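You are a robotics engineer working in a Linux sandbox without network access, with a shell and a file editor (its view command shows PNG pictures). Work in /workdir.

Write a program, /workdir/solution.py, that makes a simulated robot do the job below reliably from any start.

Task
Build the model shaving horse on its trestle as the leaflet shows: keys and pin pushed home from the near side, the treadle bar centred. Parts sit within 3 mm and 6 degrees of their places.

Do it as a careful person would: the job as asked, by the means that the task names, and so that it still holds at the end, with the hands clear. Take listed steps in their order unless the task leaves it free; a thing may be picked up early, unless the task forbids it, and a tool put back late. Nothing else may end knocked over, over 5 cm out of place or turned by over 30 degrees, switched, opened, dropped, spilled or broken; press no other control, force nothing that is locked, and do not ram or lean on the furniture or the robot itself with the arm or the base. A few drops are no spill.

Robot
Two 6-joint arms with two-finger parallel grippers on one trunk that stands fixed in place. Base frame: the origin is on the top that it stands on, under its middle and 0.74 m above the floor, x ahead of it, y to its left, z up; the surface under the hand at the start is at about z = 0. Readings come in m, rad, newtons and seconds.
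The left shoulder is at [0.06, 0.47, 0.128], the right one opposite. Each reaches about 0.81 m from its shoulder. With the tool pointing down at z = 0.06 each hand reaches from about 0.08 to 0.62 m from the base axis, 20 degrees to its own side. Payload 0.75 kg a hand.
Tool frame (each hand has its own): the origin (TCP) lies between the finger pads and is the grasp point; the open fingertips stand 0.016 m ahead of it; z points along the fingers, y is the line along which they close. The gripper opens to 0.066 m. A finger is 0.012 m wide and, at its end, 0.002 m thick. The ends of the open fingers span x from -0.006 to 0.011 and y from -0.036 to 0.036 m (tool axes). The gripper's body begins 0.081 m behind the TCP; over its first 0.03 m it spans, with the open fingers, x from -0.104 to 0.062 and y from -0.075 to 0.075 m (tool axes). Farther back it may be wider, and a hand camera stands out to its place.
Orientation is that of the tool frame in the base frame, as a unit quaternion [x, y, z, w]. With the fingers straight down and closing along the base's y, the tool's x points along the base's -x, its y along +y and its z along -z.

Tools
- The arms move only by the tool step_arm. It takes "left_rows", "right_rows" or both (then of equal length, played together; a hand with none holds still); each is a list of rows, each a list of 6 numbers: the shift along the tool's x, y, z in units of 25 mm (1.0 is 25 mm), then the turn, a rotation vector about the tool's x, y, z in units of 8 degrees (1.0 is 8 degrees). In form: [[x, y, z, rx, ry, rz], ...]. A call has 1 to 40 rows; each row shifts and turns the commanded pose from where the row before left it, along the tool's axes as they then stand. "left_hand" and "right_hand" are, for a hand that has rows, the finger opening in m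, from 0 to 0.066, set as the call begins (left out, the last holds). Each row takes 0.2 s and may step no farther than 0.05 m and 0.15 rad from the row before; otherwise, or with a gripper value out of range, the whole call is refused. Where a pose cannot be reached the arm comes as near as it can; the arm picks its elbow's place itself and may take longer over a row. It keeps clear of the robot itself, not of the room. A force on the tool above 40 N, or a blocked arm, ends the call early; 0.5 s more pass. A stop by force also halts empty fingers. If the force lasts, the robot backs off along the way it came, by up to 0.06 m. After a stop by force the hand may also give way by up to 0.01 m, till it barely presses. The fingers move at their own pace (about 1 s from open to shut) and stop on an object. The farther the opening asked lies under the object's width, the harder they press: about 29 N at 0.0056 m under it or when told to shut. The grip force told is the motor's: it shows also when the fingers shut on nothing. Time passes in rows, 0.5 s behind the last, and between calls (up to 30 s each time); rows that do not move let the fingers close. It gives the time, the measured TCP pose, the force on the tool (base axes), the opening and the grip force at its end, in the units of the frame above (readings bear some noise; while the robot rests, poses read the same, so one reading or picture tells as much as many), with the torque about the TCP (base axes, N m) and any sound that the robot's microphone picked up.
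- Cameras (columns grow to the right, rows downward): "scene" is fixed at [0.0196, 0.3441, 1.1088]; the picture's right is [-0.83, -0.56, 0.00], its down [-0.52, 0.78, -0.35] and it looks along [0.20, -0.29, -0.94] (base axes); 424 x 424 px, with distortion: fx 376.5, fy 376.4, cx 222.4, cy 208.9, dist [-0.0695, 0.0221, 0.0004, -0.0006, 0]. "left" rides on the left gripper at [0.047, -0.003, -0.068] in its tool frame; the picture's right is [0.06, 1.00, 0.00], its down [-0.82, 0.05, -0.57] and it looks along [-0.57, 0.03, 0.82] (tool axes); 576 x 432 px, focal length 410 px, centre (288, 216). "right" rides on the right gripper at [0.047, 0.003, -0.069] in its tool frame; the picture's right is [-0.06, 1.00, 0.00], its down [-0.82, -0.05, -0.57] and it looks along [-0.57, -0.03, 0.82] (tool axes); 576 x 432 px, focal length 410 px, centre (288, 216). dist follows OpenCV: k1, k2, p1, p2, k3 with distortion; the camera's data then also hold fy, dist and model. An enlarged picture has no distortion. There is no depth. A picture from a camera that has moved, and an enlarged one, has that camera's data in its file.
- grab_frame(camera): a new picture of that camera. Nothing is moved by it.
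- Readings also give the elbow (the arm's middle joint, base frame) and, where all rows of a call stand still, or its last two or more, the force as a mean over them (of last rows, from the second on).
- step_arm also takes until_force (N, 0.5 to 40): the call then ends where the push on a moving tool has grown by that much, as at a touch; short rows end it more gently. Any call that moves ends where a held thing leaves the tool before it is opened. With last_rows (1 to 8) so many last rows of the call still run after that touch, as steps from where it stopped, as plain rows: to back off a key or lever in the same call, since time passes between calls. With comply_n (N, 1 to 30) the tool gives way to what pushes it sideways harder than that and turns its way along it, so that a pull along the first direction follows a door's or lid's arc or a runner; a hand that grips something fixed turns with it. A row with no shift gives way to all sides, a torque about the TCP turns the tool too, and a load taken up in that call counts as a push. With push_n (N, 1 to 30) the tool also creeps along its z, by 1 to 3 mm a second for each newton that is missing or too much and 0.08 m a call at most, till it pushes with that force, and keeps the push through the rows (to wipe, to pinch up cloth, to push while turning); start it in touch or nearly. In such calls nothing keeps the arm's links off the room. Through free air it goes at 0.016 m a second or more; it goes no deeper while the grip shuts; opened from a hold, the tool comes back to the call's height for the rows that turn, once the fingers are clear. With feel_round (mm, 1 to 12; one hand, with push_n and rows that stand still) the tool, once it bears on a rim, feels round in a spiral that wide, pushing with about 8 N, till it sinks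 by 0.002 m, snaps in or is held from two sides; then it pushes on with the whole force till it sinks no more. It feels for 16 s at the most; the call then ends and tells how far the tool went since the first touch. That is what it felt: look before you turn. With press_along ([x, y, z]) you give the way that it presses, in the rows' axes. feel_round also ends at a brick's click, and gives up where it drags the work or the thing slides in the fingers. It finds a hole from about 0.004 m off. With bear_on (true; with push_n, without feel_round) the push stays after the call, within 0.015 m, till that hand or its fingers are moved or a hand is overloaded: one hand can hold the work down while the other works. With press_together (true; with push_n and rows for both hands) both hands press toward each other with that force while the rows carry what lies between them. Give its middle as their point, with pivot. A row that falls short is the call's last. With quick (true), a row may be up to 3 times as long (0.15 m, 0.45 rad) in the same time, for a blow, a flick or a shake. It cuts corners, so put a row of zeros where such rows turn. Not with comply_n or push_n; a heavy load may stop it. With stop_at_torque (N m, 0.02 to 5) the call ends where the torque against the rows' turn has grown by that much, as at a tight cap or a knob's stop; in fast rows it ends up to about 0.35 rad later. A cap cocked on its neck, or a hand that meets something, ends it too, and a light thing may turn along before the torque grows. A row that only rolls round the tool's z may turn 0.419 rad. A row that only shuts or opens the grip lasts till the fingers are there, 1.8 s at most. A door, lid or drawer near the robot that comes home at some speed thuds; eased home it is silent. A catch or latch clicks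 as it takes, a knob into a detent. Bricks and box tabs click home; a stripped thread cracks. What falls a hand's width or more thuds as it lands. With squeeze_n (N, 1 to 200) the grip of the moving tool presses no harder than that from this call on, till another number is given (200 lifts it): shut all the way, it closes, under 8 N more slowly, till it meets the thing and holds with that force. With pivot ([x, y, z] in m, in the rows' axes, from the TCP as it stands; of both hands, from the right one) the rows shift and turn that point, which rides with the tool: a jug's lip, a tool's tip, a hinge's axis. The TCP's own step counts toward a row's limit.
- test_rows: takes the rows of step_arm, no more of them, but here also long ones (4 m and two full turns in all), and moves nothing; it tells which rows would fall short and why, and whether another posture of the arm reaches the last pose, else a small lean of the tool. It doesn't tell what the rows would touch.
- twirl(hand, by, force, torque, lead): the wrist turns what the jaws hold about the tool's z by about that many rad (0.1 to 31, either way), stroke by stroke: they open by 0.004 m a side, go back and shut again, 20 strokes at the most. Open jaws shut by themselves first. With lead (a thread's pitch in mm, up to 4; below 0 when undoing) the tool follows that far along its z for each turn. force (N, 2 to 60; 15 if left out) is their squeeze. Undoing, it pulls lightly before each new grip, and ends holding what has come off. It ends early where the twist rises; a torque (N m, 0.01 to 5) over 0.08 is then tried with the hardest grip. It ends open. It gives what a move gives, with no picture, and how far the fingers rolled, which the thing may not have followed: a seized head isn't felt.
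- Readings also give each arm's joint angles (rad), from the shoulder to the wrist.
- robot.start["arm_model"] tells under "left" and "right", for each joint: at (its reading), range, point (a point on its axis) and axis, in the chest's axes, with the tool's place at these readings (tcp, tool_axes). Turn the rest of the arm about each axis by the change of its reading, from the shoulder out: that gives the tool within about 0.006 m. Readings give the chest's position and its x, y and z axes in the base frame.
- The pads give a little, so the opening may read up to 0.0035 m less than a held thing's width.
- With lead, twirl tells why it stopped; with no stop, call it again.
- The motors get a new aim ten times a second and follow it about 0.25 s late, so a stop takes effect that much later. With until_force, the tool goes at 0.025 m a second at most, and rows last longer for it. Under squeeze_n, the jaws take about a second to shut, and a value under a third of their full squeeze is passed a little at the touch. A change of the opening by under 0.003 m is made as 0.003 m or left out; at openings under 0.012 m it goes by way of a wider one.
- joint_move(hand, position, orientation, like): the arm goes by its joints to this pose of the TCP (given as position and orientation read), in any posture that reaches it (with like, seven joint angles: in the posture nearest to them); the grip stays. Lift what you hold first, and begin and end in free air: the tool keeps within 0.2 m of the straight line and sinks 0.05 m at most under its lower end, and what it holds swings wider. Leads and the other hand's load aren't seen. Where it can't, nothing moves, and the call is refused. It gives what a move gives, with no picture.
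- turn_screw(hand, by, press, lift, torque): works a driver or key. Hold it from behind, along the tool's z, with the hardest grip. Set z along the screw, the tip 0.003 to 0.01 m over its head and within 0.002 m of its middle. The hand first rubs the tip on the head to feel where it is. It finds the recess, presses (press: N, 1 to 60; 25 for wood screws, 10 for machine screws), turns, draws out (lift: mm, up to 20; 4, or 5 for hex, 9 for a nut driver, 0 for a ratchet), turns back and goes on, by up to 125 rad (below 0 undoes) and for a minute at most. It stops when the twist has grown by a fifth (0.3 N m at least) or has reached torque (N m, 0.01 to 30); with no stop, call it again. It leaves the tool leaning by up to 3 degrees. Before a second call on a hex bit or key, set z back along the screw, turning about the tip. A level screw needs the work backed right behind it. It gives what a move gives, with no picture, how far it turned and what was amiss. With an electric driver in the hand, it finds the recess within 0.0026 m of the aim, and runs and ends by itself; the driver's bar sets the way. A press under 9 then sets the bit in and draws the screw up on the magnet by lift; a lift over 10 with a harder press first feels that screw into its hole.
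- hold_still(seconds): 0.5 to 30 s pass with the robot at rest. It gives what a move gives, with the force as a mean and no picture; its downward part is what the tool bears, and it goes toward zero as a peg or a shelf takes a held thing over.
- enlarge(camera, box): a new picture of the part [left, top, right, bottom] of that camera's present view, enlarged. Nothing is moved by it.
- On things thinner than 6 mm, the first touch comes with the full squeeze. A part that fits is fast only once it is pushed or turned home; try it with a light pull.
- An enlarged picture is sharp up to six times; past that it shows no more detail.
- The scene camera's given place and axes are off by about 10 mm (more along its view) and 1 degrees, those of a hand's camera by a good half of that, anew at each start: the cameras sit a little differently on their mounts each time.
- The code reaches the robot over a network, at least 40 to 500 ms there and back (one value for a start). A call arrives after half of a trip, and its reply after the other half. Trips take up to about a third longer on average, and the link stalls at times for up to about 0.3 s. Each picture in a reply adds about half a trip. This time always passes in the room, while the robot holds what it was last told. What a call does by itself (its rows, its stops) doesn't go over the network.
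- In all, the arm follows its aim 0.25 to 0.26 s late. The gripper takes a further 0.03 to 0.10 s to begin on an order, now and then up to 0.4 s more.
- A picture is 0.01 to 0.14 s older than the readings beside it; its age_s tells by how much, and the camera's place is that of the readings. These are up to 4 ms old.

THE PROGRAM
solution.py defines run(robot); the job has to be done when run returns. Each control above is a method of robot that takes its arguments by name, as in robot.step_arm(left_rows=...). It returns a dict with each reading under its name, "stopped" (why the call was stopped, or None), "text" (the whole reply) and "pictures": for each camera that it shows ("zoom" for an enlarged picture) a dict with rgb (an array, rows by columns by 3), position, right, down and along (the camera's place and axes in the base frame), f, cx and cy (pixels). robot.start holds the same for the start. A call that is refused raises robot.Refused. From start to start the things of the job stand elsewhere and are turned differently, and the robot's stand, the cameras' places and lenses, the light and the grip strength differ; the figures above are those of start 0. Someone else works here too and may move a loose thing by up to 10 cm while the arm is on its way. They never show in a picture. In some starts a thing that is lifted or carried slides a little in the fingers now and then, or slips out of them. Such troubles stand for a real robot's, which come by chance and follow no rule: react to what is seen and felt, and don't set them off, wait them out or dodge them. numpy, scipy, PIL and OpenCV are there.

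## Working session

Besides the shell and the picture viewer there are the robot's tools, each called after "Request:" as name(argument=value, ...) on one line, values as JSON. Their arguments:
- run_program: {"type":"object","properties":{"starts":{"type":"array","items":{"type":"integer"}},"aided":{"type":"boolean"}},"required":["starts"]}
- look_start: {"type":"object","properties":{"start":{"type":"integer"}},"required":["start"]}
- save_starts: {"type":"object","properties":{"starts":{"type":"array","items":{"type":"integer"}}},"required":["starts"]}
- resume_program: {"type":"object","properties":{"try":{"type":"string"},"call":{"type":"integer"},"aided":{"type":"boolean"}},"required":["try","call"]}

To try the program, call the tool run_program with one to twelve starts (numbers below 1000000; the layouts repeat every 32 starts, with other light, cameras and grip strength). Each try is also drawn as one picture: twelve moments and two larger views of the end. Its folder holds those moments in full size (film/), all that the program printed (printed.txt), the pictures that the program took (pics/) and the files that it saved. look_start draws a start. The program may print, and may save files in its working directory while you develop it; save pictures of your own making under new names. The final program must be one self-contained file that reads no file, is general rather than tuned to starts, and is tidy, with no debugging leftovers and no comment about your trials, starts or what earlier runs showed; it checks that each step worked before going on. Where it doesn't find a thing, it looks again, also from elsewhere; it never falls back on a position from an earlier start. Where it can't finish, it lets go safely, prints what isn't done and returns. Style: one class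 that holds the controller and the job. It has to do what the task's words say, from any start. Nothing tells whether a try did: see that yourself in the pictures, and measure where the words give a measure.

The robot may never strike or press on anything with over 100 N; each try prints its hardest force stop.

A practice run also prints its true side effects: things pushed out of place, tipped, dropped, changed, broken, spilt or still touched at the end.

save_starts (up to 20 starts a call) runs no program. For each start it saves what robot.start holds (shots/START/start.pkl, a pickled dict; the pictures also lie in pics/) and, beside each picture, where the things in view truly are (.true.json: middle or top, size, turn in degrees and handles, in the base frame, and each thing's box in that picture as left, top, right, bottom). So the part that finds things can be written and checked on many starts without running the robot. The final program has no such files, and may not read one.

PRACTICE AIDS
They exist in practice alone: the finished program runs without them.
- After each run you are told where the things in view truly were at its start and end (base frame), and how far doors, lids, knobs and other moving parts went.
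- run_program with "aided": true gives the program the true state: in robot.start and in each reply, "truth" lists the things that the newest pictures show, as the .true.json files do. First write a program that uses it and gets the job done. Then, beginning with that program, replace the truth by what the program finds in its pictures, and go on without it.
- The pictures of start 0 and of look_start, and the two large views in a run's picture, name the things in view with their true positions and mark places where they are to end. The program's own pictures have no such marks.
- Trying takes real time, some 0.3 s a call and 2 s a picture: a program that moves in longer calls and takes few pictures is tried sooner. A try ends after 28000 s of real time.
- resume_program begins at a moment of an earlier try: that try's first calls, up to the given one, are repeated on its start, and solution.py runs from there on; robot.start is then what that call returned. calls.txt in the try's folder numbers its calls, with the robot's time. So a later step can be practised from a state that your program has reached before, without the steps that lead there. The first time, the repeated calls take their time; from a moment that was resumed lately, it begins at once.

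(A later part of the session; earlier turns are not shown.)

Request:
run_program(starts=[152,153,154,155,156,157,158,159], aided=true)

```text
start 152: the program ran to its end; ended at 3102 s after 1300 calls; force stops 0; side effects: none; picture: runs/037_start152/film.png
truly, at the start (base frame, m): model trestle middle [0.29, 0.052, 0.064], turned -93.0 degrees; cherry riser middle [0.123, 0.343, 0.045], turned -35.0 degrees; cherry riser middle [0.487, 0.09, 0.045], turned -101.0 degrees; slotted bridge middle [0.537, 0.364, 0.01], turned -98.0 degrees; maple lever middle [0.34, 0.337, 0.105], turned -90.0 degrees; walnut horse head middle [0.357, -0.331, 0.011], turned -139.0 degrees; walnut treadle bar middle [0.211, -0.238, 0.016], turned -75.0 degrees; tapered walnut key middle [0.222, -0.279, 0.017], turned -75.0 degrees; tapered walnut key middle [0.226, -0.319, 0.005], turned 19.0 degrees; tapered walnut key middle [0.201, -0.433, 0.005], turned 138.0 degrees; cherry seat board middle [0.085, -0.248, 0.007], turned 21.0 degrees; green leather seat pad middle [0.152, 0.102, 0.008], turned -42.0 degrees; leaflet middle [0.534, -0.243, 0.133], turned -87.0 degrees; pin rest middle [0.222, -0.279, 0.007], turned -75.0 degrees; slotted block middle [0.34, 0.397, 0.012], turned -90.0 degrees
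truly, at the end (base frame, m): model trestle middle [0.29, 0.052, 0.064], turned -93.0 degrees; cherry riser middle [0.295, 0.146, 0.136], turned -93.0 degrees; cherry riser middle [0.298, 0.206, 0.137], turned -93.0 degrees; slotted bridge middle [0.294, 0.121, 0.147], turned -93.0 degrees; maple lever middle [0.292, 0.087, 0.116], turned -93.0 degrees; walnut horse head middle [0.292, 0.073, 0.178], turned -93.0 degrees; brass pivot pin middle [0.288, 0.087, 0.146], turned -93.0 degrees; walnut treadle bar middle [0.293, 0.087, 0.044], turned -92.0 degrees; tapered walnut key middle [0.299, 0.206, 0.163], turned -93.0 degrees; tapered walnut key middle [0.293, 0.086, 0.194], turned -93.0 degrees; tapered walnut key middle [0.296, 0.146, 0.162], turned -93.0 degrees; cherry seat board middle [0.284, -0.078, 0.114], turned 88.0 degrees; green leather seat pad middle [0.284, -0.078, 0.129], turned 88.0 degrees; slotted block middle [0.34, 0.397, 0.012], turned -90.0 degrees; leaflet middle [0.534, -0.243, 0.133], turned -87.0 degrees; pin rest middle [0.222, -0.278, 0.007], turned -73.0 degrees
truly, parts that move: tan card box inner wall turns from 90 (shut) to 0 (open) degrees: -0 at the start, -0 to -0 on the way, -0 at the end; tan card box wall top turns from 90 (shut) to 0 (open) degrees: -0 at the start, -0 to -0 on the way, -0 at the end
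The shaving horse is built.

start 153: the program ran to its end; ended at 2744 s after 1311 calls; force stops 0; side effects: none; picture: runs/037_start153/film.png
truly, at the start (base frame, m): model trestle middle [0.288, 0.026, 0.064], turned 105.0 degrees; cherry riser middle [0.272, 0.353, 0.025], turned 1.0 degrees; cherry riser middle [0.097, 0.049, 0.045], turned 141.0 degrees; slotted bridge middle [0.234, 0.424, 0.01], turned -86.0 degrees; maple lever middle [0.343, 0.298, 0.105], turned -101.0 degrees; walnut horse head middle [0.083, -0.111, 0.011], turned 104.0 degrees; brass pivot pin middle [0.229, -0.221, 0.016], turned -90.0 degrees; walnut treadle bar middle [0.232, -0.263, 0.016], turned -90.0 degrees; tapered walnut key middle [0.295, -0.306, 0.005], turned -46.0 degrees; tapered walnut key middle [0.397, -0.345, 0.005], turned 135.0 degrees; tapered walnut key middle [0.341, -0.417, 0.005], turned -148.0 degrees; cherry seat board middle [0.018, -0.32, 0.007], turned 82.0 degrees; green leather seat pad middle [0.089, 0.305, 0.008], turned 72.0 degrees; leaflet middle [0.541, -0.208, 0.133], turned -89.0 degrees; slotted block middle [0.354, 0.357, 0.012], turned -101.0 degrees; pin rest middle [0.232, -0.305, 0.007], turned -90.0 degrees
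truly, at the end (base frame, m): model trestle middle [0.287, 0.026, 0.064], turned 105.0 degrees; cherry riser middle [0.311, -0.067, 0.136], turned 105.0 degrees; cherry riser middle [0.326, -0.125, 0.136], turned 105.0 degrees; slotted bridge middle [0.304, -0.042, 0.147], turned 105.0 degrees; maple lever middle [0.296, -0.008, 0.116], turned 105.0 degrees; walnut horse head middle [0.291, 0.004, 0.179], turned 105.0 degrees; brass pivot pin middle [0.3, -0.007, 0.146], turned 105.0 degrees; walnut treadle bar middle [0.299, -0.006, 0.044], turned 105.0 degrees; tapered walnut key middle [0.313, -0.066, 0.162], turned 105.0 degrees; tapered walnut key middle [0.293, -0.01, 0.194], turned 103.0 degrees; tapered walnut key middle [0.334, -0.122, 0.163], turned 106.0 degrees; cherry seat board middle [0.018, -0.32, 0.007], turned 82.0 degrees; green leather seat pad middle [0.089, 0.305, 0.008], turned 72.0 degrees; slotted block middle [0.354, 0.357, 0.012], turned -101.0 degrees; pin rest middle [0.232, -0.306, 0.007], turned -90.0 degrees; leaflet middle [0.541, -0.208, 0.133], turned -89.0 degrees
truly, parts that move: tan card box inner wall turns from 90 (shut) to 0 (open) degrees: -0 at the start, -0 to -0 on the way, -0 at the end; tan card box front wall turns from 90 (shut) to 0 (open) degrees: -0 at the start, -0 to -0 on the way, -0 at the end; tan card box left front ear turns from 90 (shut) to 0 (open) degrees: -0 at the start, -0 to -0 on the way, -0 at the end

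start 154: the program ran to its end; ended at 3156 s after 1387 calls; force stops 0; side effects: none; picture: runs/037_start154/film.png
truly, at the start (base frame, m): model trestle middle [0.363, -0.01, 0.064], turned 81.0 degrees; cherry riser middle [0.547, 0.36, 0.045], turned 154.0 degrees; cherry riser middle [0.139, 0.14, 0.045], turned 164.0 degrees; slotted bridge middle [0.221, 0.36, 0.01], turned -98.0 degrees; maple lever middle [0.388, 0.31, 0.105], turned -90.0 degrees; walnut horse head middle [0.133, -0.128, 0.011], turned -20.0 degrees; brass pivot pin middle [0.294, -0.263, 0.016], turned -93.0 degrees; walnut treadle bar middle [0.295, -0.305, 0.016], turned -93.0 degrees; tapered walnut key middle [0.384, -0.29, 0.005], turned 160.0 degrees; tapered walnut key middle [0.434, -0.372, 0.005], turned 84.0 degrees; tapered walnut key middle [0.409, -0.434, 0.005], turned -56.0 degrees; cherry seat board middle [0.292, -0.53, 0.007], turned -132.0 degrees; green leather seat pad middle [0.187, -0.019, 0.008], turned -8.0 degrees; pin rest middle [0.293, -0.347, 0.007], turned -93.0 degrees; leaflet middle [0.58, -0.267, 0.133], turned -89.0 degrees; slotted block middle [0.389, 0.37, 0.012], turned -90.0 degrees
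truly, at the end (base frame, m): model trestle middle [0.362, -0.01, 0.064], turned 81.0 degrees; cherry riser middle [0.347, -0.104, 0.136], turned 81.0 degrees; cherry riser middle [0.337, -0.162, 0.137], turned 81.0 degrees; slotted bridge middle [0.351, -0.079, 0.147], turned 81.0 degrees; maple lever middle [0.357, -0.044, 0.116], turned 81.0 degrees; walnut horse head middle [0.359, -0.031, 0.178], turned 81.0 degrees; brass pivot pin middle [0.361, -0.044, 0.146], turned 80.0 degrees; walnut treadle bar middle [0.356, -0.043, 0.044], turned 81.0 degrees; tapered walnut key middle [0.347, -0.103, 0.162], turned 81.0 degrees; tapered walnut key middle [0.356, -0.044, 0.194], turned 79.0 degrees; tapered walnut key middle [0.336, -0.162, 0.163], turned 81.0 degrees; cherry seat board middle [0.383, 0.118, 0.114], turned 80.0 degrees; green leather seat pad middle [0.383, 0.118, 0.129], turned 80.0 degrees; slotted block middle [0.389, 0.371, 0.012], turned -90.0 degrees; pin rest middle [0.293, -0.347, 0.007], turned -93.0 degrees; leaflet middle [0.58, -0.267, 0.133], turned -89.0 degrees
truly, parts that move: tan card box left front ear turns from 90 (shut) to 0 (open) degrees: -0 at the start, -0 to -0 on the way, -0 at the end
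Not in place: key.

start 155: the program ran to its end; ended at 2390 s after 1168 calls; force stops 0; side effects: none; picture: runs/037_start155/film.png
truly, at the start (base frame, m): model trestle middle [0.298, 0.024, 0.064], turned -87.0 degrees; cherry riser middle [0.605, 0.177, 0.045], turned -4.0 degrees; cherry riser middle [0.112, 0.108, 0.045], turned 23.0 degrees; slotted bridge middle [0.288, 0.362, 0.01], turned -96.0 degrees; maple lever middle [0.402, 0.352, 0.105], turned -101.0 degrees; walnut horse head middle [0.391, -0.485, 0.011], turned -104.0 degrees; brass pivot pin middle [0.279, -0.221, 0.016], turned -90.0 degrees; walnut treadle bar middle [0.282, -0.263, 0.016], turned -90.0 degrees; tapered walnut key middle [0.128, -0.286, 0.005], turned 155.0 degrees; tapered walnut key middle [0.363, -0.393, 0.005], turned -114.0 degrees; tapered walnut key middle [0.268, -0.379, 0.017], turned 53.0 degrees; cherry seat board middle [0.447, -0.372, 0.007], turned 163.0 degrees; green leather seat pad middle [0.063, 0.215, 0.008], turned -114.0 degrees; leaflet middle [0.529, -0.075, 0.133], turned -92.0 degrees; pin rest middle [0.282, -0.305, 0.007], turned -90.0 degrees; slotted block middle [0.414, 0.411, 0.012], turned -101.0 degrees
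truly, at the end (base frame, m): model trestle middle [0.303, 0.03, 0.064], turned -87.0 degrees; cherry riser middle [0.298, 0.124, 0.136], turned -87.0 degrees; cherry riser middle [0.295, 0.184, 0.136], turned -86.0 degrees; slotted bridge middle [0.3, 0.099, 0.147], turned -86.0 degrees; maple lever middle [0.302, 0.064, 0.116], turned -87.0 degrees; walnut horse head middle [0.391, -0.485, 0.011], turned -104.0 degrees; brass pivot pin middle [0.299, 0.064, 0.146], turned -86.0 degrees; walnut treadle bar middle [0.471, -0.497, 0.004], turned -31.0 degrees; tapered walnut key middle [0.128, -0.286, 0.005], turned 155.0 degrees; tapered walnut key middle [0.29, 0.183, 0.163], turned -86.0 degrees; tapered walnut key middle [0.296, 0.123, 0.162], turned -87.0 degrees; cherry seat board middle [0.447, -0.372, 0.007], turned 163.0 degrees; green leather seat pad middle [0.063, 0.215, 0.008], turned -114.0 degrees; slotted block middle [0.413, 0.411, 0.012], turned -102.0 degrees; pin rest middle [0.282, -0.306, 0.007], turned -90.0 degrees; paint carton middle [0.269, -0.655, 0.01], turned -86.0 degrees
truly, parts that move: tan card box left front ear turns from 90 (shut) to 0 (open) degrees: -0 at the start, -0 to -0 on the way, -0 at the end; tan card box inner wall turns from 90 (shut) to 0 (open) degrees: -0 at the start, -0 to -0 on the way, -0 at the end
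Not in place: treadle bar, head, key, seat, pad.

start 156: the program ran to its end; ended at 2593 s after 1187 calls; force stops 0; side effects: none; picture: runs/037_start156/film.png
truly, at the start (base frame, m): model trestle middle [0.321, -0.028, 0.064], turned -89.0 degrees; cherry riser middle [0.597, 0.123, 0.045], turned 11.0 degrees; cherry riser middle [0.495, 0.425, 0.045], turned -2.0 degrees; slotted bridge middle [0.086, 0.212, 0.01], turned -84.0 degrees; maple lever middle [0.318, 0.293, 0.105], turned -118.0 degrees; walnut horse head middle [0.443, -0.211, 0.011], turned -68.0 degrees; brass pivot pin middle [0.264, -0.27, 0.016], turned -90.0 degrees; walnut treadle bar middle [0.267, -0.312, 0.016], turned -90.0 degrees; tapered walnut key middle [0.267, -0.354, 0.017], turned -90.0 degrees; tapered walnut key middle [0.267, -0.396, 0.017], turned -90.0 degrees; tapered walnut key middle [0.391, -0.513, 0.005], turned -13.0 degrees; cherry seat board middle [0.409, -0.342, 0.007], turned 32.0 degrees; green leather seat pad middle [0.165, -0.02, 0.008], turned -144.0 degrees; pin rest middle [0.267, -0.354, 0.007], turned -90.0 degrees; slotted block middle [0.345, 0.346, 0.012], turned -118.0 degrees; leaflet middle [0.593, -0.203, 0.133], turned -89.0 degrees
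truly, at the end (base frame, m): model trestle middle [0.321, -0.028, 0.064], turned -89.0 degrees; cherry riser middle [0.319, 0.066, 0.136], turned -89.0 degrees; cherry riser middle [0.319, 0.126, 0.137], turned -90.0 degrees; slotted bridge middle [0.32, 0.041, 0.147], turned -89.0 degrees; maple lever middle [0.32, 0.006, 0.116], turned -90.0 degrees; walnut horse head middle [0.32, -0.007, 0.178], turned -90.0 degrees; brass pivot pin middle [0.316, 0.006, 0.146], turned -90.0 degrees; walnut treadle bar middle [0.319, 0.006, 0.044], turned 90.0 degrees; tapered walnut key middle [0.32, 0.126, 0.163], turned -90.0 degrees; tapered walnut key middle [0.321, 0.006, 0.194], turned -90.0 degrees; tapered walnut key middle [0.318, 0.066, 0.162], turned -89.0 degrees; cherry seat board middle [0.322, -0.157, 0.114], turned -89.0 degrees; green leather seat pad middle [0.323, -0.157, 0.129], turned -90.0 degrees; slotted block middle [0.345, 0.346, 0.012], turned -118.0 degrees; pin rest middle [0.266, -0.355, 0.007], turned -90.0 degrees; leaflet middle [0.593, -0.203, 0.133], turned -89.0 degrees
truly, parts that move: tan card box inner wall turns from 90 (shut) to 0 (open) degrees: -0 at the start, -0 to -0 on the way, -0 at the end
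The shaving horse is built.

start 157: the program ran to its end; ended at 3716 s after 1641 calls; force stops 0; side effects: none; picture: runs/037_start157/film.png
truly, at the start (base frame, m): model trestle middle [0.328, 0.026, 0.064], turned -96.0 degrees; cherry riser middle [0.154, 0.363, 0.045], turned 90.0 degrees; cherry riser middle [0.538, 0.445, 0.045], turned -16.0 degrees; slotted bridge middle [0.314, 0.389, 0.01], turned -110.0 degrees; maple lever middle [0.447, 0.31, 0.105], turned -90.0 degrees; walnut horse head middle [0.449, -0.256, 0.011], turned 115.0 degrees; brass pivot pin middle [0.329, -0.221, 0.016], turned -90.0 degrees; walnut treadle bar middle [0.332, -0.263, 0.016], turned -90.0 degrees; tapered walnut key middle [0.163, -0.293, 0.005], turned 5.0 degrees; tapered walnut key middle [0.357, -0.343, 0.015], turned 109.0 degrees; tapered walnut key middle [0.248, -0.321, 0.005], turned 152.0 degrees; cherry seat board middle [0.47, -0.375, 0.007], turned 52.0 degrees; green leather seat pad middle [0.138, 0.08, 0.008], turned 54.0 degrees; pin rest middle [0.332, -0.305, 0.007], turned -90.0 degrees; paint carton middle [0.319, -0.655, 0.01], turned -86.0 degrees; tan card box left front ear middle [0.243, -0.666, 0.002], turned to -0.0 degrees (shut 90.0, open 0.0)
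truly, at the end (base frame, m): model trestle middle [0.329, 0.026, 0.064], turned -96.0 degrees; cherry riser middle [0.339, 0.12, 0.136], turned -96.0 degrees; cherry riser middle [0.346, 0.179, 0.137], turned -96.0 degrees; slotted bridge middle [0.337, 0.095, 0.147], turned -96.0 degrees; maple lever middle [0.333, 0.06, 0.116], turned -95.0 degrees; walnut horse head middle [0.332, 0.047, 0.178], turned -95.0 degrees; brass pivot pin middle [0.329, 0.06, 0.146], turned -96.0 degrees; walnut treadle bar middle [0.332, 0.06, 0.044], turned 85.0 degrees; tapered walnut key middle [0.339, 0.12, 0.162], turned -96.0 degrees; tapered walnut key middle [0.333, 0.06, 0.194], turned -95.0 degrees; tapered walnut key middle [0.346, 0.179, 0.163], turned -96.0 degrees; cherry seat board middle [0.316, -0.103, 0.114], turned 84.0 degrees; green leather seat pad middle [0.316, -0.103, 0.129], turned 84.0 degrees; pin rest middle [0.332, -0.309, 0.007], turned -89.0 degrees; slotted block middle [0.448, 0.37, 0.012], turned -90.0 degrees; paint carton middle [0.319, -0.655, 0.01], turned -86.0 degrees
truly, parts that move: tan card box left front ear turns from 90 (shut) to 0 (open) degrees: -0 at the start, -0 to -0 on the way, -0 at the end; tan card box inner wall turns from 90 (shut) to 0 (open) degrees: -0 at the start, -0 to -0 on the way, -0 at the end; tan card box wall top turns from 90 (shut) to 0 (open) degrees: -0 at the start, -0 to -0 on the way, -0 at the end
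The shaving horse is built.

start 158: the program ran to its end; ended at 1803 s after 847 calls; force stops 0; side effects: none; picture: runs/037_start158/film.png
truly, at the start (base frame, m): model trestle middle [0.309, -0.029, 0.064], turned -88.0 degrees; cherry riser middle [0.455, 0.19, 0.045], turned -161.0 degrees; cherry riser middle [0.529, 0.219, 0.045], turned -60.0 degrees; slotted bridge middle [0.271, 0.356, 0.01], turned -97.0 degrees; maple lever middle [0.383, 0.308, 0.105], turned -83.0 degrees; walnut horse head middle [0.037, -0.112, 0.011], turned 74.0 degrees; brass pivot pin middle [0.279, -0.271, 0.016], turned -90.0 degrees; walnut treadle bar middle [0.282, -0.313, 0.016], turned -90.0 degrees; tapered walnut key middle [0.39, -0.335, 0.005], turned -18.0 degrees; tapered walnut key middle [0.22, -0.384, 0.005], turned 13.0 degrees; tapered walnut key middle [0.289, -0.505, 0.005], turned -128.0 degrees; cherry seat board middle [0.45, -0.524, 0.007], turned 148.0 degrees; green leather seat pad middle [0.13, 0.183, 0.008], turned -169.0 degrees; pin rest middle [0.282, -0.355, 0.007], turned -90.0 degrees; leaflet middle [0.566, -0.207, 0.133], turned -86.0 degrees; slotted block middle [0.375, 0.367, 0.012], turned -83.0 degrees
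truly, at the end (base frame, m): model trestle middle [0.309, -0.029, 0.064], turned -88.0 degrees; cherry riser middle [0.304, 0.126, 0.137], turned -88.0 degrees; cherry riser middle [0.306, 0.066, 0.136], turned -88.0 degrees; slotted bridge middle [0.307, 0.04, 0.147], turned -88.0 degrees; maple lever middle [0.308, 0.006, 0.116], turned -88.0 degrees; walnut horse head middle [0.037, -0.112, 0.011], turned 74.0 degrees; brass pivot pin middle [0.305, 0.005, 0.146], turned -88.0 degrees; walnut treadle bar middle [0.266, 0.006, 0.042], turned 92.0 degrees; tapered walnut key middle [0.304, 0.125, 0.163], turned -88.0 degrees; tapered walnut key middle [0.22, -0.384, 0.005], turned 13.0 degrees; tapered walnut key middle [0.306, 0.065, 0.162], turned -89.0 degrees; cherry seat board middle [0.45, -0.524, 0.007], turned 148.0 degrees; green leather seat pad middle [0.13, 0.183, 0.008], turned -169.0 degrees; slotted block middle [0.375, 0.368, 0.012], turned -83.0 degrees; pin rest middle [0.282, -0.355, 0.007], turned -90.0 degrees; leaflet middle [0.566, -0.207, 0.133], turned -86.0 degrees
truly, parts that move: tan card box left front ear turns from 90 (shut) to 0 (open) degrees: -0 at the start, -0 to -0 on the way, -0 at the end; tan card box inner wall turns from 90 (shut) to 0 (open) degrees: -0 at the start, -0 to -0 on the way, -0 at the end

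start 159: the program ran to its end; ended at 2450 s after 1196 calls; force stops 0; side effects: none; picture: runs/037_start159/film.png
truly, at the start (base frame, m): model trestle middle [0.421, 0.038, 0.064], turned 79.0 degrees; cherry riser middle [0.219, 0.333, 0.045], turned 49.0 degrees; cherry riser middle [0.573, 0.27, 0.045], turned 39.0 degrees; slotted bridge middle [0.328, 0.41, 0.01], turned -82.0 degrees; maple lever middle [0.439, 0.305, 0.105], turned -83.0 degrees; walnut horse head middle [0.398, -0.26, 0.011], turned -159.0 degrees; brass pivot pin middle [0.197, -0.106, 0.016], turned -88.0 degrees; walnut treadle bar middle [0.202, -0.148, 0.016], turned -88.0 degrees; tapered walnut key middle [0.204, -0.189, 0.017], turned -88.0 degrees; tapered walnut key middle [0.334, -0.397, 0.005], turned 126.0 degrees; tapered walnut key middle [0.452, -0.467, 0.005], turned 61.0 degrees; cherry seat board middle [0.438, -0.356, 0.007], turned -89.0 degrees; green leather seat pad middle [0.261, 0.039, 0.008], turned 8.0 degrees; pin rest middle [0.204, -0.189, 0.007], turned -88.0 degrees; slotted block middle [0.432, 0.364, 0.012], turned -83.0 degrees; leaflet middle [0.647, -0.174, 0.133], turned -90.0 degrees
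truly, at the end (base frame, m): model trestle middle [0.416, 0.035, 0.064], turned 78.0 degrees; cherry riser middle [0.396, -0.057, 0.136], turned 78.0 degrees; cherry riser middle [0.384, -0.115, 0.136], turned 79.0 degrees; slotted bridge middle [0.401, -0.032, 0.147], turned 79.0 degrees; maple lever middle [0.409, 0.002, 0.116], turned 78.0 degrees; walnut horse head middle [0.41, 0.016, 0.178], turned 78.0 degrees; brass pivot pin middle [0.412, 0.002, 0.146], turned 79.0 degrees; walnut treadle bar middle [0.412, 0.0, 0.044], turned -102.0 degrees; tapered walnut key middle [0.418, 0.001, 0.195], turned 78.0 degrees; tapered walnut key middle [0.4, -0.057, 0.162], turned 79.0 degrees; tapered walnut key middle [0.395, -0.117, 0.164], turned 79.0 degrees; cherry seat board middle [0.438, -0.356, 0.007], turned -89.0 degrees; green leather seat pad middle [0.261, 0.039, 0.008], turned 8.0 degrees; slotted block middle [0.432, 0.364, 0.012], turned -83.0 degrees; pin rest middle [0.204, -0.19, 0.007], turned -88.0 degrees; leaflet middle [0.647, -0.174, 0.133], turned -90.0 degrees
truly, parts that move: tan card box inner wall turns from 90 (shut) to 0 (open) degrees: -0 at the start, -0 to -0 on the way, -0 at the end; tan card box left front ear turns from 90 (shut) to 0 (open) degrees: -0 at the start, -0 to -0 on the way, -0 at the end
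```

```bash
cd /workdir; for r in 152 153 154 155 156 157 158 159; do echo "== $r: $(grep -E '=== checkpoint' runs/037_start$r/log.txt | awk '{printf "%s:%s ", $5,substr($6,1,3)}') $(tail -2 runs/037_start$r/log.txt | tr '\n' ' ')"; done; sort -k3 -n /tmp/mon.txt | tail -2; tail -3 /tmp/mon.txt
```

```text
== 152: 87:ris 147:ris 210:bri 269:key 299:key 368:key 385:key 417:key 491:key 508:lev 594:pin 656:pin 696:tre 770:tre 814:tre 854:hea 873:hea 941:key 977:key 1049:key 1068:sea 1122:pad 1154:pad 1243:key 1260:key  [1298 1861s] - check  pad:built@[29.  -7.9 12.1] depth 0.4  [1300 1863s] END 
== 153: 132:ris 218:ris 259:ris 319:bri 386:key 457:key 477:key 560:key 580:lev 678:pin 749:tre 843:tre 886:tre 929:hea 996:key 1115:key 1136:sea 1191:sea 1211:sea 1231:sea 1251:sea 1271:sea 1291:sea 1311:sea  [1311 1699s] stopped [1311 1699s] END 
== 154: 90:ris 123:ris 201:ris 285:bri 350:key 425:key 444:key 520:key 537:lev 619:pin 692:tre 754:tre 804:hea 838:hea 902:key 1008:key 1025:sea 1042:sea 1077:sea 1140:pad 1225:key 1244:key 1261:key 1300:key 1343:key  [1385 1912s] - check  pad:built@[38.8 11.7 12.2] depth 1.0  [1387 1914s] END 
== 155: 89:ris 157:ris 225:bri 301:key 333:key 404:key 421:key 459:key 544:key 561:lev 647:pin 756:pin 795:tre 829:tre 862:tre 892:tre 922:tre 950:tre 982:tre 1010:tre 1042:tre 1072:tre 1105:tre 1138:tre  [1166 1480s] < build False  (303s) [1168 1481s] END 
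== 156: 90:ris 149:ris 204:bri 238:bri 302:key 333:key 409:key 426:key 457:key 522:key 539:lev 623:pin 692:tre 754:tre 796:tre 812:tre 850:hea 915:key 982:key 1002:sea 1058:pad 1142:key  [1185 1639s] - check  pad:built@[ 32.4 -16.   12.2] depth 0.7  [1187 1640s] END 
== 157: 90:ris 153:ris 215:bri 232:bri 298:key 331:key 455:key 474:key 505:key 575:key 596:lev 675:pin 695:pin 731:pin 804:tre 868:tre 913:tre 952:hea 1052:hea 1117:key 1155:key 1187:key 1254:key 1273:sea 1336:pad 1433:key 1454:key 1472:pin 1503:tre 1535:tre 1595:key  [1639 2206s] - check  pad:built@[ 32.1 -10.5  12.2] depth 1.1  [1641 2208s] END 
== 158: 88:ris 147:ris 206:bri 268:key 299:key 366:key 383:key 414:key 478:key 497:lev 578:pin 645:tre 707:tre 724:tre 743:tre 757:tre 784:tre 798:tre 815:tre 829:tre 847:tre  [847 1173s] stopped [847 1173s] END 
== 159: 89:ris 127:ris 192:ris 249:bri 315:key 381:key 398:key 470:key 489:lev 524:lev 606:pin 664:pin 725:tre 755:tre 816:tre 862:hea 928:key 959:key 1096:key 1110:key 1124:key 1138:key 1153:key 1167:key 1182:key 1196:key  [1196 1675s] stopped [1196 1675s] END 
06:35:38 6.73 3559 424 28/00:02:32 11/00:00:04 0/00:00:00 0/00:00:00 543/00:01:02 11/00:00:04 0/00:00:00 0/00:00:00 542/00:01:03 11/00:00:04 0/00:00:00 0/00:00:00 542/00:01:01 11/00:00:04 0/00:00:00 0/00:00:00 542/00:00:58 11/00:00:04 0/00:00:00 0/00:00:00 540/00:01:00 11/00:00:04 0/00:00:00 0/00:00:00 558/00:01:00 
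06:33:38 10.80 3955 29 28/00:02:31 11/00:00:04 9/00:00:04 0/00:00:00 0/00:00:00 536/00:00:23 9/00:00:04 0/00:00:00 0/00:00:00 539/00:00:23 11/00:00:04 0/00:00:00 0/00:00:00 532/00:00:24 9/00:00:04 0/00:00:00 0/00:00:00 536/00:00:22 11/00:00:04 0/00:00:00 0/00:00:00 537/00:00:19 9/00:00:04 0/00:00:00 0/00:00:00 541/00:00:22 9/00:00:04 0/00:00:00 0/00:00:00 525/00:00:21 
08:06:44 0.14 542 3442 31/00:03:09 16/00:00:10 4/00:00:00 3/00:00:00 207/00:07:00 
08:07:44 0.21 387 3597 31/00:03:09 16/00:00:10 
08:08:44 0.89 384 3599 31/00:03:09 
```

```bash
cd /workdir && awk '$1>"07:30"' /tmp/mon.txt | sort -k3 -n | tail -1; W=170 ./lg 037_start153 1136 1212; echo ======; W=170 ./lg 037_start154 1140 1390 | grep -v approach
```

```text
07:32:41 5.16 2719 1265 31/00:02:55 15/00:00:00 4/00:00:00 3/00:00:00 348/00:00:27 15/00:00:00 15/00:00:00 4/00:00:00 3/00:00:00 327/00:00:21 4/00:00:00 3/00:00:00 344/00:00:23 15/00:00:00 4/00:00:00 3/00:00:00 337/00:00:21 15/00:00:00 4/00:00:00 3/00:00:00 346/00:00:18 15/00:00:00 4/00:00:00 3/00:00:00 345/00:00:17 15/00:00:00 4/00:00:00 3/00:00:00 346/00:00:18 15/00:00:00 4/00:00:00 3/00:00:00 345/00:00:19 
1136 === checkpoint 1136 seat
1136 > search seat:loose
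1177 find seat:loose@[1.2 -32.2 0.] 
1177 < search (29s)
1177 > inspect seat:loose@[1.2 -32.2 0.]
1180 locate #184 sh 0.83 col 0.90 m 114 d [0.4 0.2 0.][-0. -0.1 -0.3] arm [-0.4 -0.2 -1.7][-0.2 0.2 0.1] 
1180 < inspect 
1180 plan seat:loose@[1.3 -32.2 0.] NONE 
1190 find_trestle #185 sh 0.74 [28.1 2.3] 104.7 (8s)
1191 === checkpoint 1191 seat
1191 > search seat:lost@[1.3 -32.2 0.]
1197 find seat:loose@[1.3 -32. -0.] 
1197 < search 
1197 > inspect seat:loose@[1.3 -32. -0.]
1200 locate #186 sh 0.85 col 0.89 m 118 d [0.6 -0.2 0.1][-0.1 0. -0.4] arm [-0.6 0.2 -2.][-0. -0.1 0.1] 
1200 < inspect 
1200 plan seat:loose@[1.3 -32. 0.] NONE 
1210 find_trestle #187 sh 0.73 [28.1 2.4] 104.7 (8s)
1211 === checkpoint 1211 seat
1211 > search seat:lost@[1.3 -32. 0.]
======
1140 === checkpoint 1140 pad
1140 > inspect pad:loose@[19. -2. -0.]
1145 locate #196 sh 0.69 col 0.94 m 59 d [0.1 -0.2 0.][0.1 -0. -0.3] arm [-0.1 0.2 -0.7][-0.3 0.1 0.1] 
1145 < inspect 
1145 plan pad:loose@[19. -2. -0.] L cost 2.1 at [0. 5. 19.5] z [-0.1 -0.4 -0.9] w 54 side 1 end 0 
1145 > pick L pad:loose@[19. -2. -0.]
1150 locate #197 sh 0.81 col 0.95 m 54 d [0.3 0.7 0.][0. 0. 0.3] arm [-0.3 -0.7 -0.9][-0. -0. -0.] 
1153 glide L by [-1.3 -6.8 -19.2] left [0.2 1.1 -1.][0. 0.1 0.] 
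1154 locate #198 sh 0.80 col 0.95 m 53 d [0.1 0.1 -0.][0. -0. -0.] arm [-0. -0. 0.][-0. 0. 0.] 
1161 squeeze gap 53.2 
1162 glide L by [0. 0. 40.] left [0.5 0.1 -1.5][0.1 -0. 0.] 
1163 < pick (10s)
1167 look_on eyes [-24.5 -14.2 12.6] [10.5 -18.2 9.4] 
1169 > insert L
1175 fit_grip sh 0.79 gain 0.27 gap 53.0 [-0.1 -0. 1.3][0. -0.1 0.]#199 
1175 A #200 sh 0.75/0.77 [206. 198. 209.][101. 429. 400.] arm [-1.2 -0.3 -0.8][-0.2 -0. -0.] grip [-0.1 -0. 4.2][0.3 -1.1 0.] creep 1.1 
1175 depth 24.0 off [-2.4 0.6 0.] ang [1.1 -0.2 0.] ERR [-0. 0.5 0.3] 
1187 A #201 sh 0.76/0.76 [202. 209. 179.][117. 347. 377.] arm [0.1 -0.2 -0.][-0.2 0. -0.] grip [-0. -0.1 0.2][0.2 0. 0.1] creep 0.7 
1187 depth 10.7 off [-0.7 0.1 0.] ang [-0.3 -0.2 -0.2] ERR [0.6 1. 0.] 
1188 glide L by [0. 0. -10.2] left [-0.4 -0.5 -3.5][0.2 0.3 -0.2] 
1190 A #202 sh 0.76/0.74 [200. 175.][120. 352.] arm [0. -0.1 -0.][0. -0. -0.] grip [-0. 0. -0.][-0. 0.1 0.1] creep 0.0 
1190 depth 3.9 off [-0.3 -0.3 0.] ang [-0.7 -0.1 -0.2] ERR [1. 0.6 0.2] 
1191 glide L by [0. 0.3 -7.9] left [-0.3 -0. -4.2][0.2 0.3 0.2] 
1193 A #203 sh 0.74/0.72 [199. 165.][119. 343.] arm [0. 0. 0.][0.1 -0. -0.] grip [-0. 0. -0.][-0. -0. 0.1] creep 0.0 
1193 depth 0.3 off [-0. -0.3 0.] ang [-0.4 0. -0.3] ERR [0.3 0.4 -0.4] 
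1193 < insert (33s)
1193 depth 0.3 off [-0. -0.3 0.] ang [-0.4 0. -0.3] ERR [0.3 0.4 -0.4] 
1193 > release L started
1197 glide L by [-16. 2.9 36.6] left [0.9 1.3 -1.3][0.1 0.1 0.3] 
1197 < release 
1199 find_depth #204 sh 0.71 [142. 208.] depth 0.4 
1199 depth 0.4 off [-0.1 -0. 0.] ang [-0.2 -0.1 -0.3] ERR [0.2 0.7 -0.3] 
1199 check pad:built@[38.6 11.6 12.1] depth 0.4 
1199 < build (65s)
1199 > examine key:started@[33.8 -16.5 16.1]
1205 find_depth #205 sh 0.70 [43.] depth 7.2 
1205 < examine (7s)
1205 depth 7.2 off [0. -0. -0.2] ang [1. 0.4 1.5] ERR [-0.1 1.3 -1.3] 
1205 check key:started@[34.5 -16.6 16.2] depth 7.2 (7s)
1205 > examine key:started@[35. -10.5 16.2]
1208 find_depth #206 sh 0.86 [72.] depth 2.6 
1208 < examine 
1208 depth 2.6 off [0.8 -0. 0.4] ang [0.3 -0.7 -1.] ERR [0.5 0.3 -0.3] 
1208 check key:started@[35.1 -10.5 16.2] depth 2.6 
1208 > examine pin:started@[36.3 -4.7 14.6]
1211 find_depth #207 sh 0.40 [22.] depth 0.6 
1211 < examine 
1211 depth 0.6 off [0.2 0. -0.] ang [0.2 0. -0.6] ERR [0.3 -0.4 -0.2] 
1211 check pin:built@[36.3 -4.7 14.6] depth 0.6 
1211 > examine treadle bar:started@[36. -4.5 4.4]
1215 find_depth #208 sh 0.81 [85.] depth 0.2 
1215 < examine (6s)
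1215 depth 0.2 off [-0.1 -0. -0.2] ang [-0.4 -0. 0.6] ERR [1.6 0.3 -1.] 
1215 check treadle bar:built@[35.9 -4.3 4.3] depth 0.2 (6s)
1215 > examine key:started@[35.8 -4.8 19.3]
1221 find_depth #209 sh 0.69 [69.] depth 3.4 
1221 < examine (7s)
1221 depth 3.4 off [0.2 0. 0.1] ang [0.1 -1.6 -1.] ERR [0.2 -3.3 -0.] 
1221 check key:started@[36.1 -4.7 19.4] depth 3.4 (7s)
1221 > examine pad:started@[38.6 11.6 12.1]
1224 find_depth #210 sh 0.87 [222.] depth 0.5 
1224 < examine 
1224 depth 0.5 off [0.1 -0.3 0.] ang [-0.1 0.1 -0.3] ERR [0.4 0.5 -0.2] 
1224 check pad:built@[38.6 11.6 12.1] depth 0.5 
1224 > build 1
1224 < build 
1224 > build 2
1224 < build 
1224 > build 3
1224 < build 
1224 > build 4
1225 === checkpoint 1225 key
1225 > pinch key:started@[34.5 -16.6 16.2]
1230 find_depth #211 sh 0.78 [56.] depth 9.2 
1235 glide R by [0.1 0.5 -21.] left [-0.1 0.1 -0.3][0. 0.1 -0.2] 
1236 find_depth #212 sh 0.79 [73.] depth 9.2 
1242 glide R by [-0.1 -0.2 40.] left [0. -0.5 -1.4][-0.1 0.2 0.] 
1243 find_depth #213 sh 0.82 [56.] depth -0.5 
1243 depth -0.5 off [-0.1 -0. 0.7] ang [0.4 -0.9 0.5] ERR [0.1 -0.7 -1.3] 
1243 check key:built@[33.8 -16.4 16.2] depth -0.5 
1243 < pinch (14s)
1243 < build (14s)
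1243 > build 5
1244 === checkpoint 1244 key
1244 > pinch key:started@[35.1 -10.5 16.2]
1247 find_depth #214 sh 0.78 [64.] depth 3.2 
1252 glide R by [-0.6 -1.1 -19.7] left [0.8 -0.5 -2.][-0.3 0.2 0.3] 
1253 find_depth #215 sh 0.83 [83.] depth 3.2 
1259 glide R by [0. 0.1 40.] left [0.8 0.8 -1.8][0. -0.2 -0.] 
1260 find_depth #216 sh 0.83 [65.] depth 0.2 
1260 depth 0.2 off [0.4 0. -0.2] ang [-0.4 -1.1 -0.2] ERR [-0.1 -0.6 -0.9] 
1260 check key:built@[34.9 -10.5 16.1] depth 0.2 
1260 < pinch (12s)
1260 < build (12s)
1260 > build 6
1260 < build 
1260 > build 7
1260 < build 
1260 > build 8
1260 < build 
1260 > build 9
1260 < build 
1260 > build 10
1261 === checkpoint 1261 key
1261 > pinch key:started@[36.1 -4.7 19.4]
1265 find_depth #217 sh 0.72 [46.] depth 0.7 
1268 glide R by [2.1 5. -18.3] left [0.5 1.9 -0.6][0.1 -0.1 0.1] 
1269 find_depth #218 sh 0.71 [56.] depth 0.6 
1275 glide R by [-2.1 -10.9 38.4] left [0.1 0.2 0.1][0. 0. 0.] 
1276 find_depth #219 sh 0.70 [42.] depth 0.3 
1276 depth 0.3 off [0.4 0. -0.2] ang [0.1 -0.1 -1.] ERR [-0.5 0. -0.8] 
1276 check key:built@[35.8 -4.6 19.3] depth 0.3 
1276 < pinch (14s)
1276 < build (14s)
1276 > build 11
1276 < build 
1276 > build 12
1276 < build 
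1276 > examine key:started@[33.8 -16.5 16.1]
1280 find_depth #220 sh 0.46 [26.] depth -1.2 
1280 < examine 
1280 depth -1.2 off [-0.2 -0. 0.6] ang [1.1 -0.9 0.9] ERR [-0.4 0.4 -1.5] 
1280 check key:built@[33.7 -16.4 16.2] depth -1.2 
1280 > examine key:started@[34.8 -10.5 16.1]
1283 find_depth #221 sh 0.71 [47.] depth -0.4 
1283 < examine 
1283 depth -0.4 off [-0.1 -0. 0.4] ang [0.2 -0.7 0.5] ERR [-0.7 0.1 -0.7] 
1283 check key:built@[34.8 -10.5 16.1] depth -0.4 
1283 > examine pin:started@[36.3 -4.7 14.7]
1286 find_depth #222 sh 0.52 [28.] depth 0.4 
1286 < examine 
1286 depth 0.4 off [0.3 -0. 0.] ang [-0.3 0. -0.] ERR [-0.3 -0.8 0.8] 
1286 check pin:built@[36.3 -4.7 14.7] depth 0.4 
1286 > examine treadle bar:started@[35.9 -4.5 4.3]
1290 find_depth #223 sh 0.84 [89.] depth 0.4 
1290 < examine (6s)
1290 depth 0.4 off [-0.1 -0. -0.3] ang [-0.1 -0. 0.1] ERR [1. -0.3 -0.9] 
1290 check treadle bar:built@[35.9 -4.4 4.3] depth 0.4 (6s)
1290 > examine key:started@[35.8 -4.6 19.3]
1296 find_depth #224 sh 0.69 [65.] depth 3.3 
1296 < examine (7s)
1296 depth 3.3 off [0. -0. -0.] ang [-0.5 -1.1 -0.5] ERR [-0.7 -2.9 -0.2] 
1296 check key:started@[36.2 -4.7 19.4] depth 3.3 (7s)
1296 > examine pad:started@[38.7 11.7 12.1]
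1299 find_depth #225 sh 0.87 [220.] depth 1.1 
1299 < examine 
1299 depth 1.1 off [0.1 -0.3 0.] ang [-0.2 0. -0.3] ERR [0.4 0.4 0.4] 
1299 check pad:built@[38.7 11.7 12.2] depth 1.1 
1299 > build 1
1299 < build 
1299 > build 2
1299 < build 
1299 > build 3
1299 < build 
1299 > build 4
1299 < build 
1299 > build 5
1299 < build 
1299 > build 6
1299 < build 
1299 > build 7
1299 < build 
1299 > build 8
1299 < build 
1299 > build 9
1299 < build 
1299 > build 10
1300 === checkpoint 1300 key
1300 > pinch key:started@[36.2 -4.7 19.4]
1305 find_depth #226 sh 0.67 [65.] depth 0.9 
1310 glide R by [0.6 4.8 -19.4] left [-1.5 -0.6 -1.8][-0.4 0.1 -0.] 
1311 find_depth #227 sh 0.77 [67.] depth 0.3 
1319 glide R by [-1.2 -7.9 39.2] left [1.3 -0.1 -4.1][-0.2 0.1 0.] 
1320 find_depth #228 sh 0.69 [46.] depth -0.1 
1320 depth -0.1 off [1.7 0. -0.9] ang [-0.9 -2.4 -2.1] ERR [0.6 0.6 -0.8] 
1320 check key:built@[35.8 -4.5 19.3] depth -0.1 
1320 < pinch (15s)
1320 < build (16s)
1320 > build 11
1320 < build 
1320 > build 12
1320 < build 
1320 > examine key:started@[33.9 -16.4 16.1]
1323 find_depth #229 sh 0.46 [26.] depth -0.6 
1323 < examine 
1323 depth -0.6 off [-0.2 -0. 0.8] ang [1.1 -0.7 0.8] ERR [-0.3 -0.2 -1.2] 
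1323 check key:built@[33.8 -16.4 16.2] depth -0.6 
1323 > examine key:started@[34.9 -10.4 16.1]
1326 find_depth #230 sh 0.80 [53.] depth -0.3 
1326 < examine 
1326 depth -0.3 off [0. -0. 0.4] ang [0.2 -0.7 0.4] ERR [-0.4 0.1 -0.6] 
1326 check key:built@[34.8 -10.5 16.1] depth -0.3 
1326 > examine pin:started@[36.3 -4.6 14.7]
1329 find_depth #231 sh 0.50 [27.] depth 0.4 
1329 < examine 
1329 depth 0.4 off [0.3 -0. 0.] ang [-0.3 0. -0.] ERR [-1.2 -1. 0.7] 
1329 check pin:built@[36.4 -4.7 14.7] depth 0.4 
1329 > examine treadle bar:started@[35.9 -4.5 4.3]
1333 find_depth #232 sh 0.81 [86.] depth 0.3 
1333 < examine 
1333 depth 0.3 off [-0.1 0. -0.3] ang [-0.1 -0. 0.4] ERR [0.8 -0.3 -0.8] 
1333 check treadle bar:built@[36. -4.4 4.3] depth 0.3 
1333 > examine key:started@[35.9 -4.6 19.4]
1339 find_depth #233 sh 0.68 [66.] depth 3.3 
1339 < examine (7s)
1339 depth 3.3 off [0.2 -0. 0.2] ang [-0. -1.5 -0.8] ERR [-0.6 -3. -0.3] 
1339 check key:started@[36.2 -4.7 19.4] depth 3.3 (7s)
1339 > examine pad:started@[38.7 11.7 12.1]
1342 find_depth #234 sh 0.87 [215.] depth 1.2 
1342 < examine 
1342 depth 1.2 off [0.2 -0.3 0.] ang [-0.2 0. -0.4] ERR [0.5 0.4 0.5] 
1342 check pad:built@[38.8 11.7 12.2] depth 1.2 
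1342 > build 1
1342 < build 
1342 > build 2
1342 < build 
1342 > build 3
1342 < build 
1342 > build 4
1342 < build 
1342 > build 5
1342 < build 
1342 > build 6
1342 < build 
1342 > build 7
1342 < build 
1342 > build 8
1342 < build 
1342 > build 9
1342 < build 
1342 > build 10
1343 === checkpoint 1343 key
1343 > pinch key:started@[36.2 -4.7 19.4]
1348 find_depth #235 sh 0.73 [55.] depth 0.2 
1353 glide R by [-0.1 5.2 -18.8] left [0.5 0.7 -0.4][0.2 -0. 0.1] 
1354 find_depth #236 sh 0.81 [70.] depth 0.1 
1362 glide R by [-1.9 -11. 38.4] left [-0. 0.2 1.4][0.3 -0.3 -0.1] 
1363 find_depth #237 sh 0.73 [53.] depth -0.1 
1363 depth -0.1 off [1.7 0. -0.6] ang [-0.7 -2.5 -2.1] ERR [0.6 0.6 -0.6] 
1363 check key:built@[35.9 -4.5 19.3] depth -0.1 
1363 < pinch (15s)
1363 < build (15s)
1363 > build 11
1363 < build 
1363 > build 12
1363 < build 
1363 > examine key:started@[33.9 -16.4 16.1]
1366 find_depth #238 sh 0.78 [44.] depth -0.4 
1366 < examine 
1366 depth -0.4 off [-0.1 -0. 0.8] ang [0.9 -0.5 0.6] ERR [-0.3 -0.3 -1.2] 
1366 check key:built@[33.8 -16.3 16.2] depth -0.4 
1366 > examine key:started@[34.9 -10.4 16.1]
1369 find_depth #239 sh 0.81 [53.] depth -0.3 
1369 < examine 
1369 depth -0.3 off [0.1 -0. 0.4] ang [0.3 -0.8 0.3] ERR [-0.4 1. -0.6] 
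1369 check key:built@[34.9 -10.4 16.1] depth -0.3 
1369 > examine pin:started@[36.4 -4.6 14.7]
1372 find_depth #240 sh 0.58 [31.] depth 0.3 
1372 < examine 
1372 depth 0.3 off [0.2 0. -0.1] ang [0.2 0. -0.7] ERR [-0.5 0.3 -0.2] 
1372 check pin:built@[36.4 -4.6 14.6] depth 0.3 
1372 > examine treadle bar:started@[36. -4.5 4.3]
1376 find_depth #241 sh 0.84 [89.] depth 0.4 
1376 < examine 
1376 depth 0.4 off [-0.1 0. -0.3] ang [0.1 -0. 0.3] ERR [0.8 -0.3 -0.9] 
1376 check treadle bar:built@[36. -4.4 4.3] depth 0.4 
1376 > examine key:started@[35.9 -4.5 19.3]
1382 find_depth #242 sh 0.68 [65.] depth 3.1 
1382 < examine (7s)
1382 depth 3.1 off [0.1 -0. 0.1] ang [-0.3 -1.6 -0.5] ERR [-0.6 -2.8 -0.3] 
1382 check key:started@[36.2 -4.6 19.4] depth 3.1 (7s)
1382 > examine pad:started@[38.7 11.7 12.1]
1385 find_depth #243 sh 0.87 [219.] depth 1.0 
1385 < examine 
1385 depth 1.0 off [0.2 -0.3 0.] ang [-0.1 0. -0.3] ERR [0.5 0.5 0.3] 
1385 check pad:built@[38.8 11.7 12.2] depth 1.0 
1387 END
```

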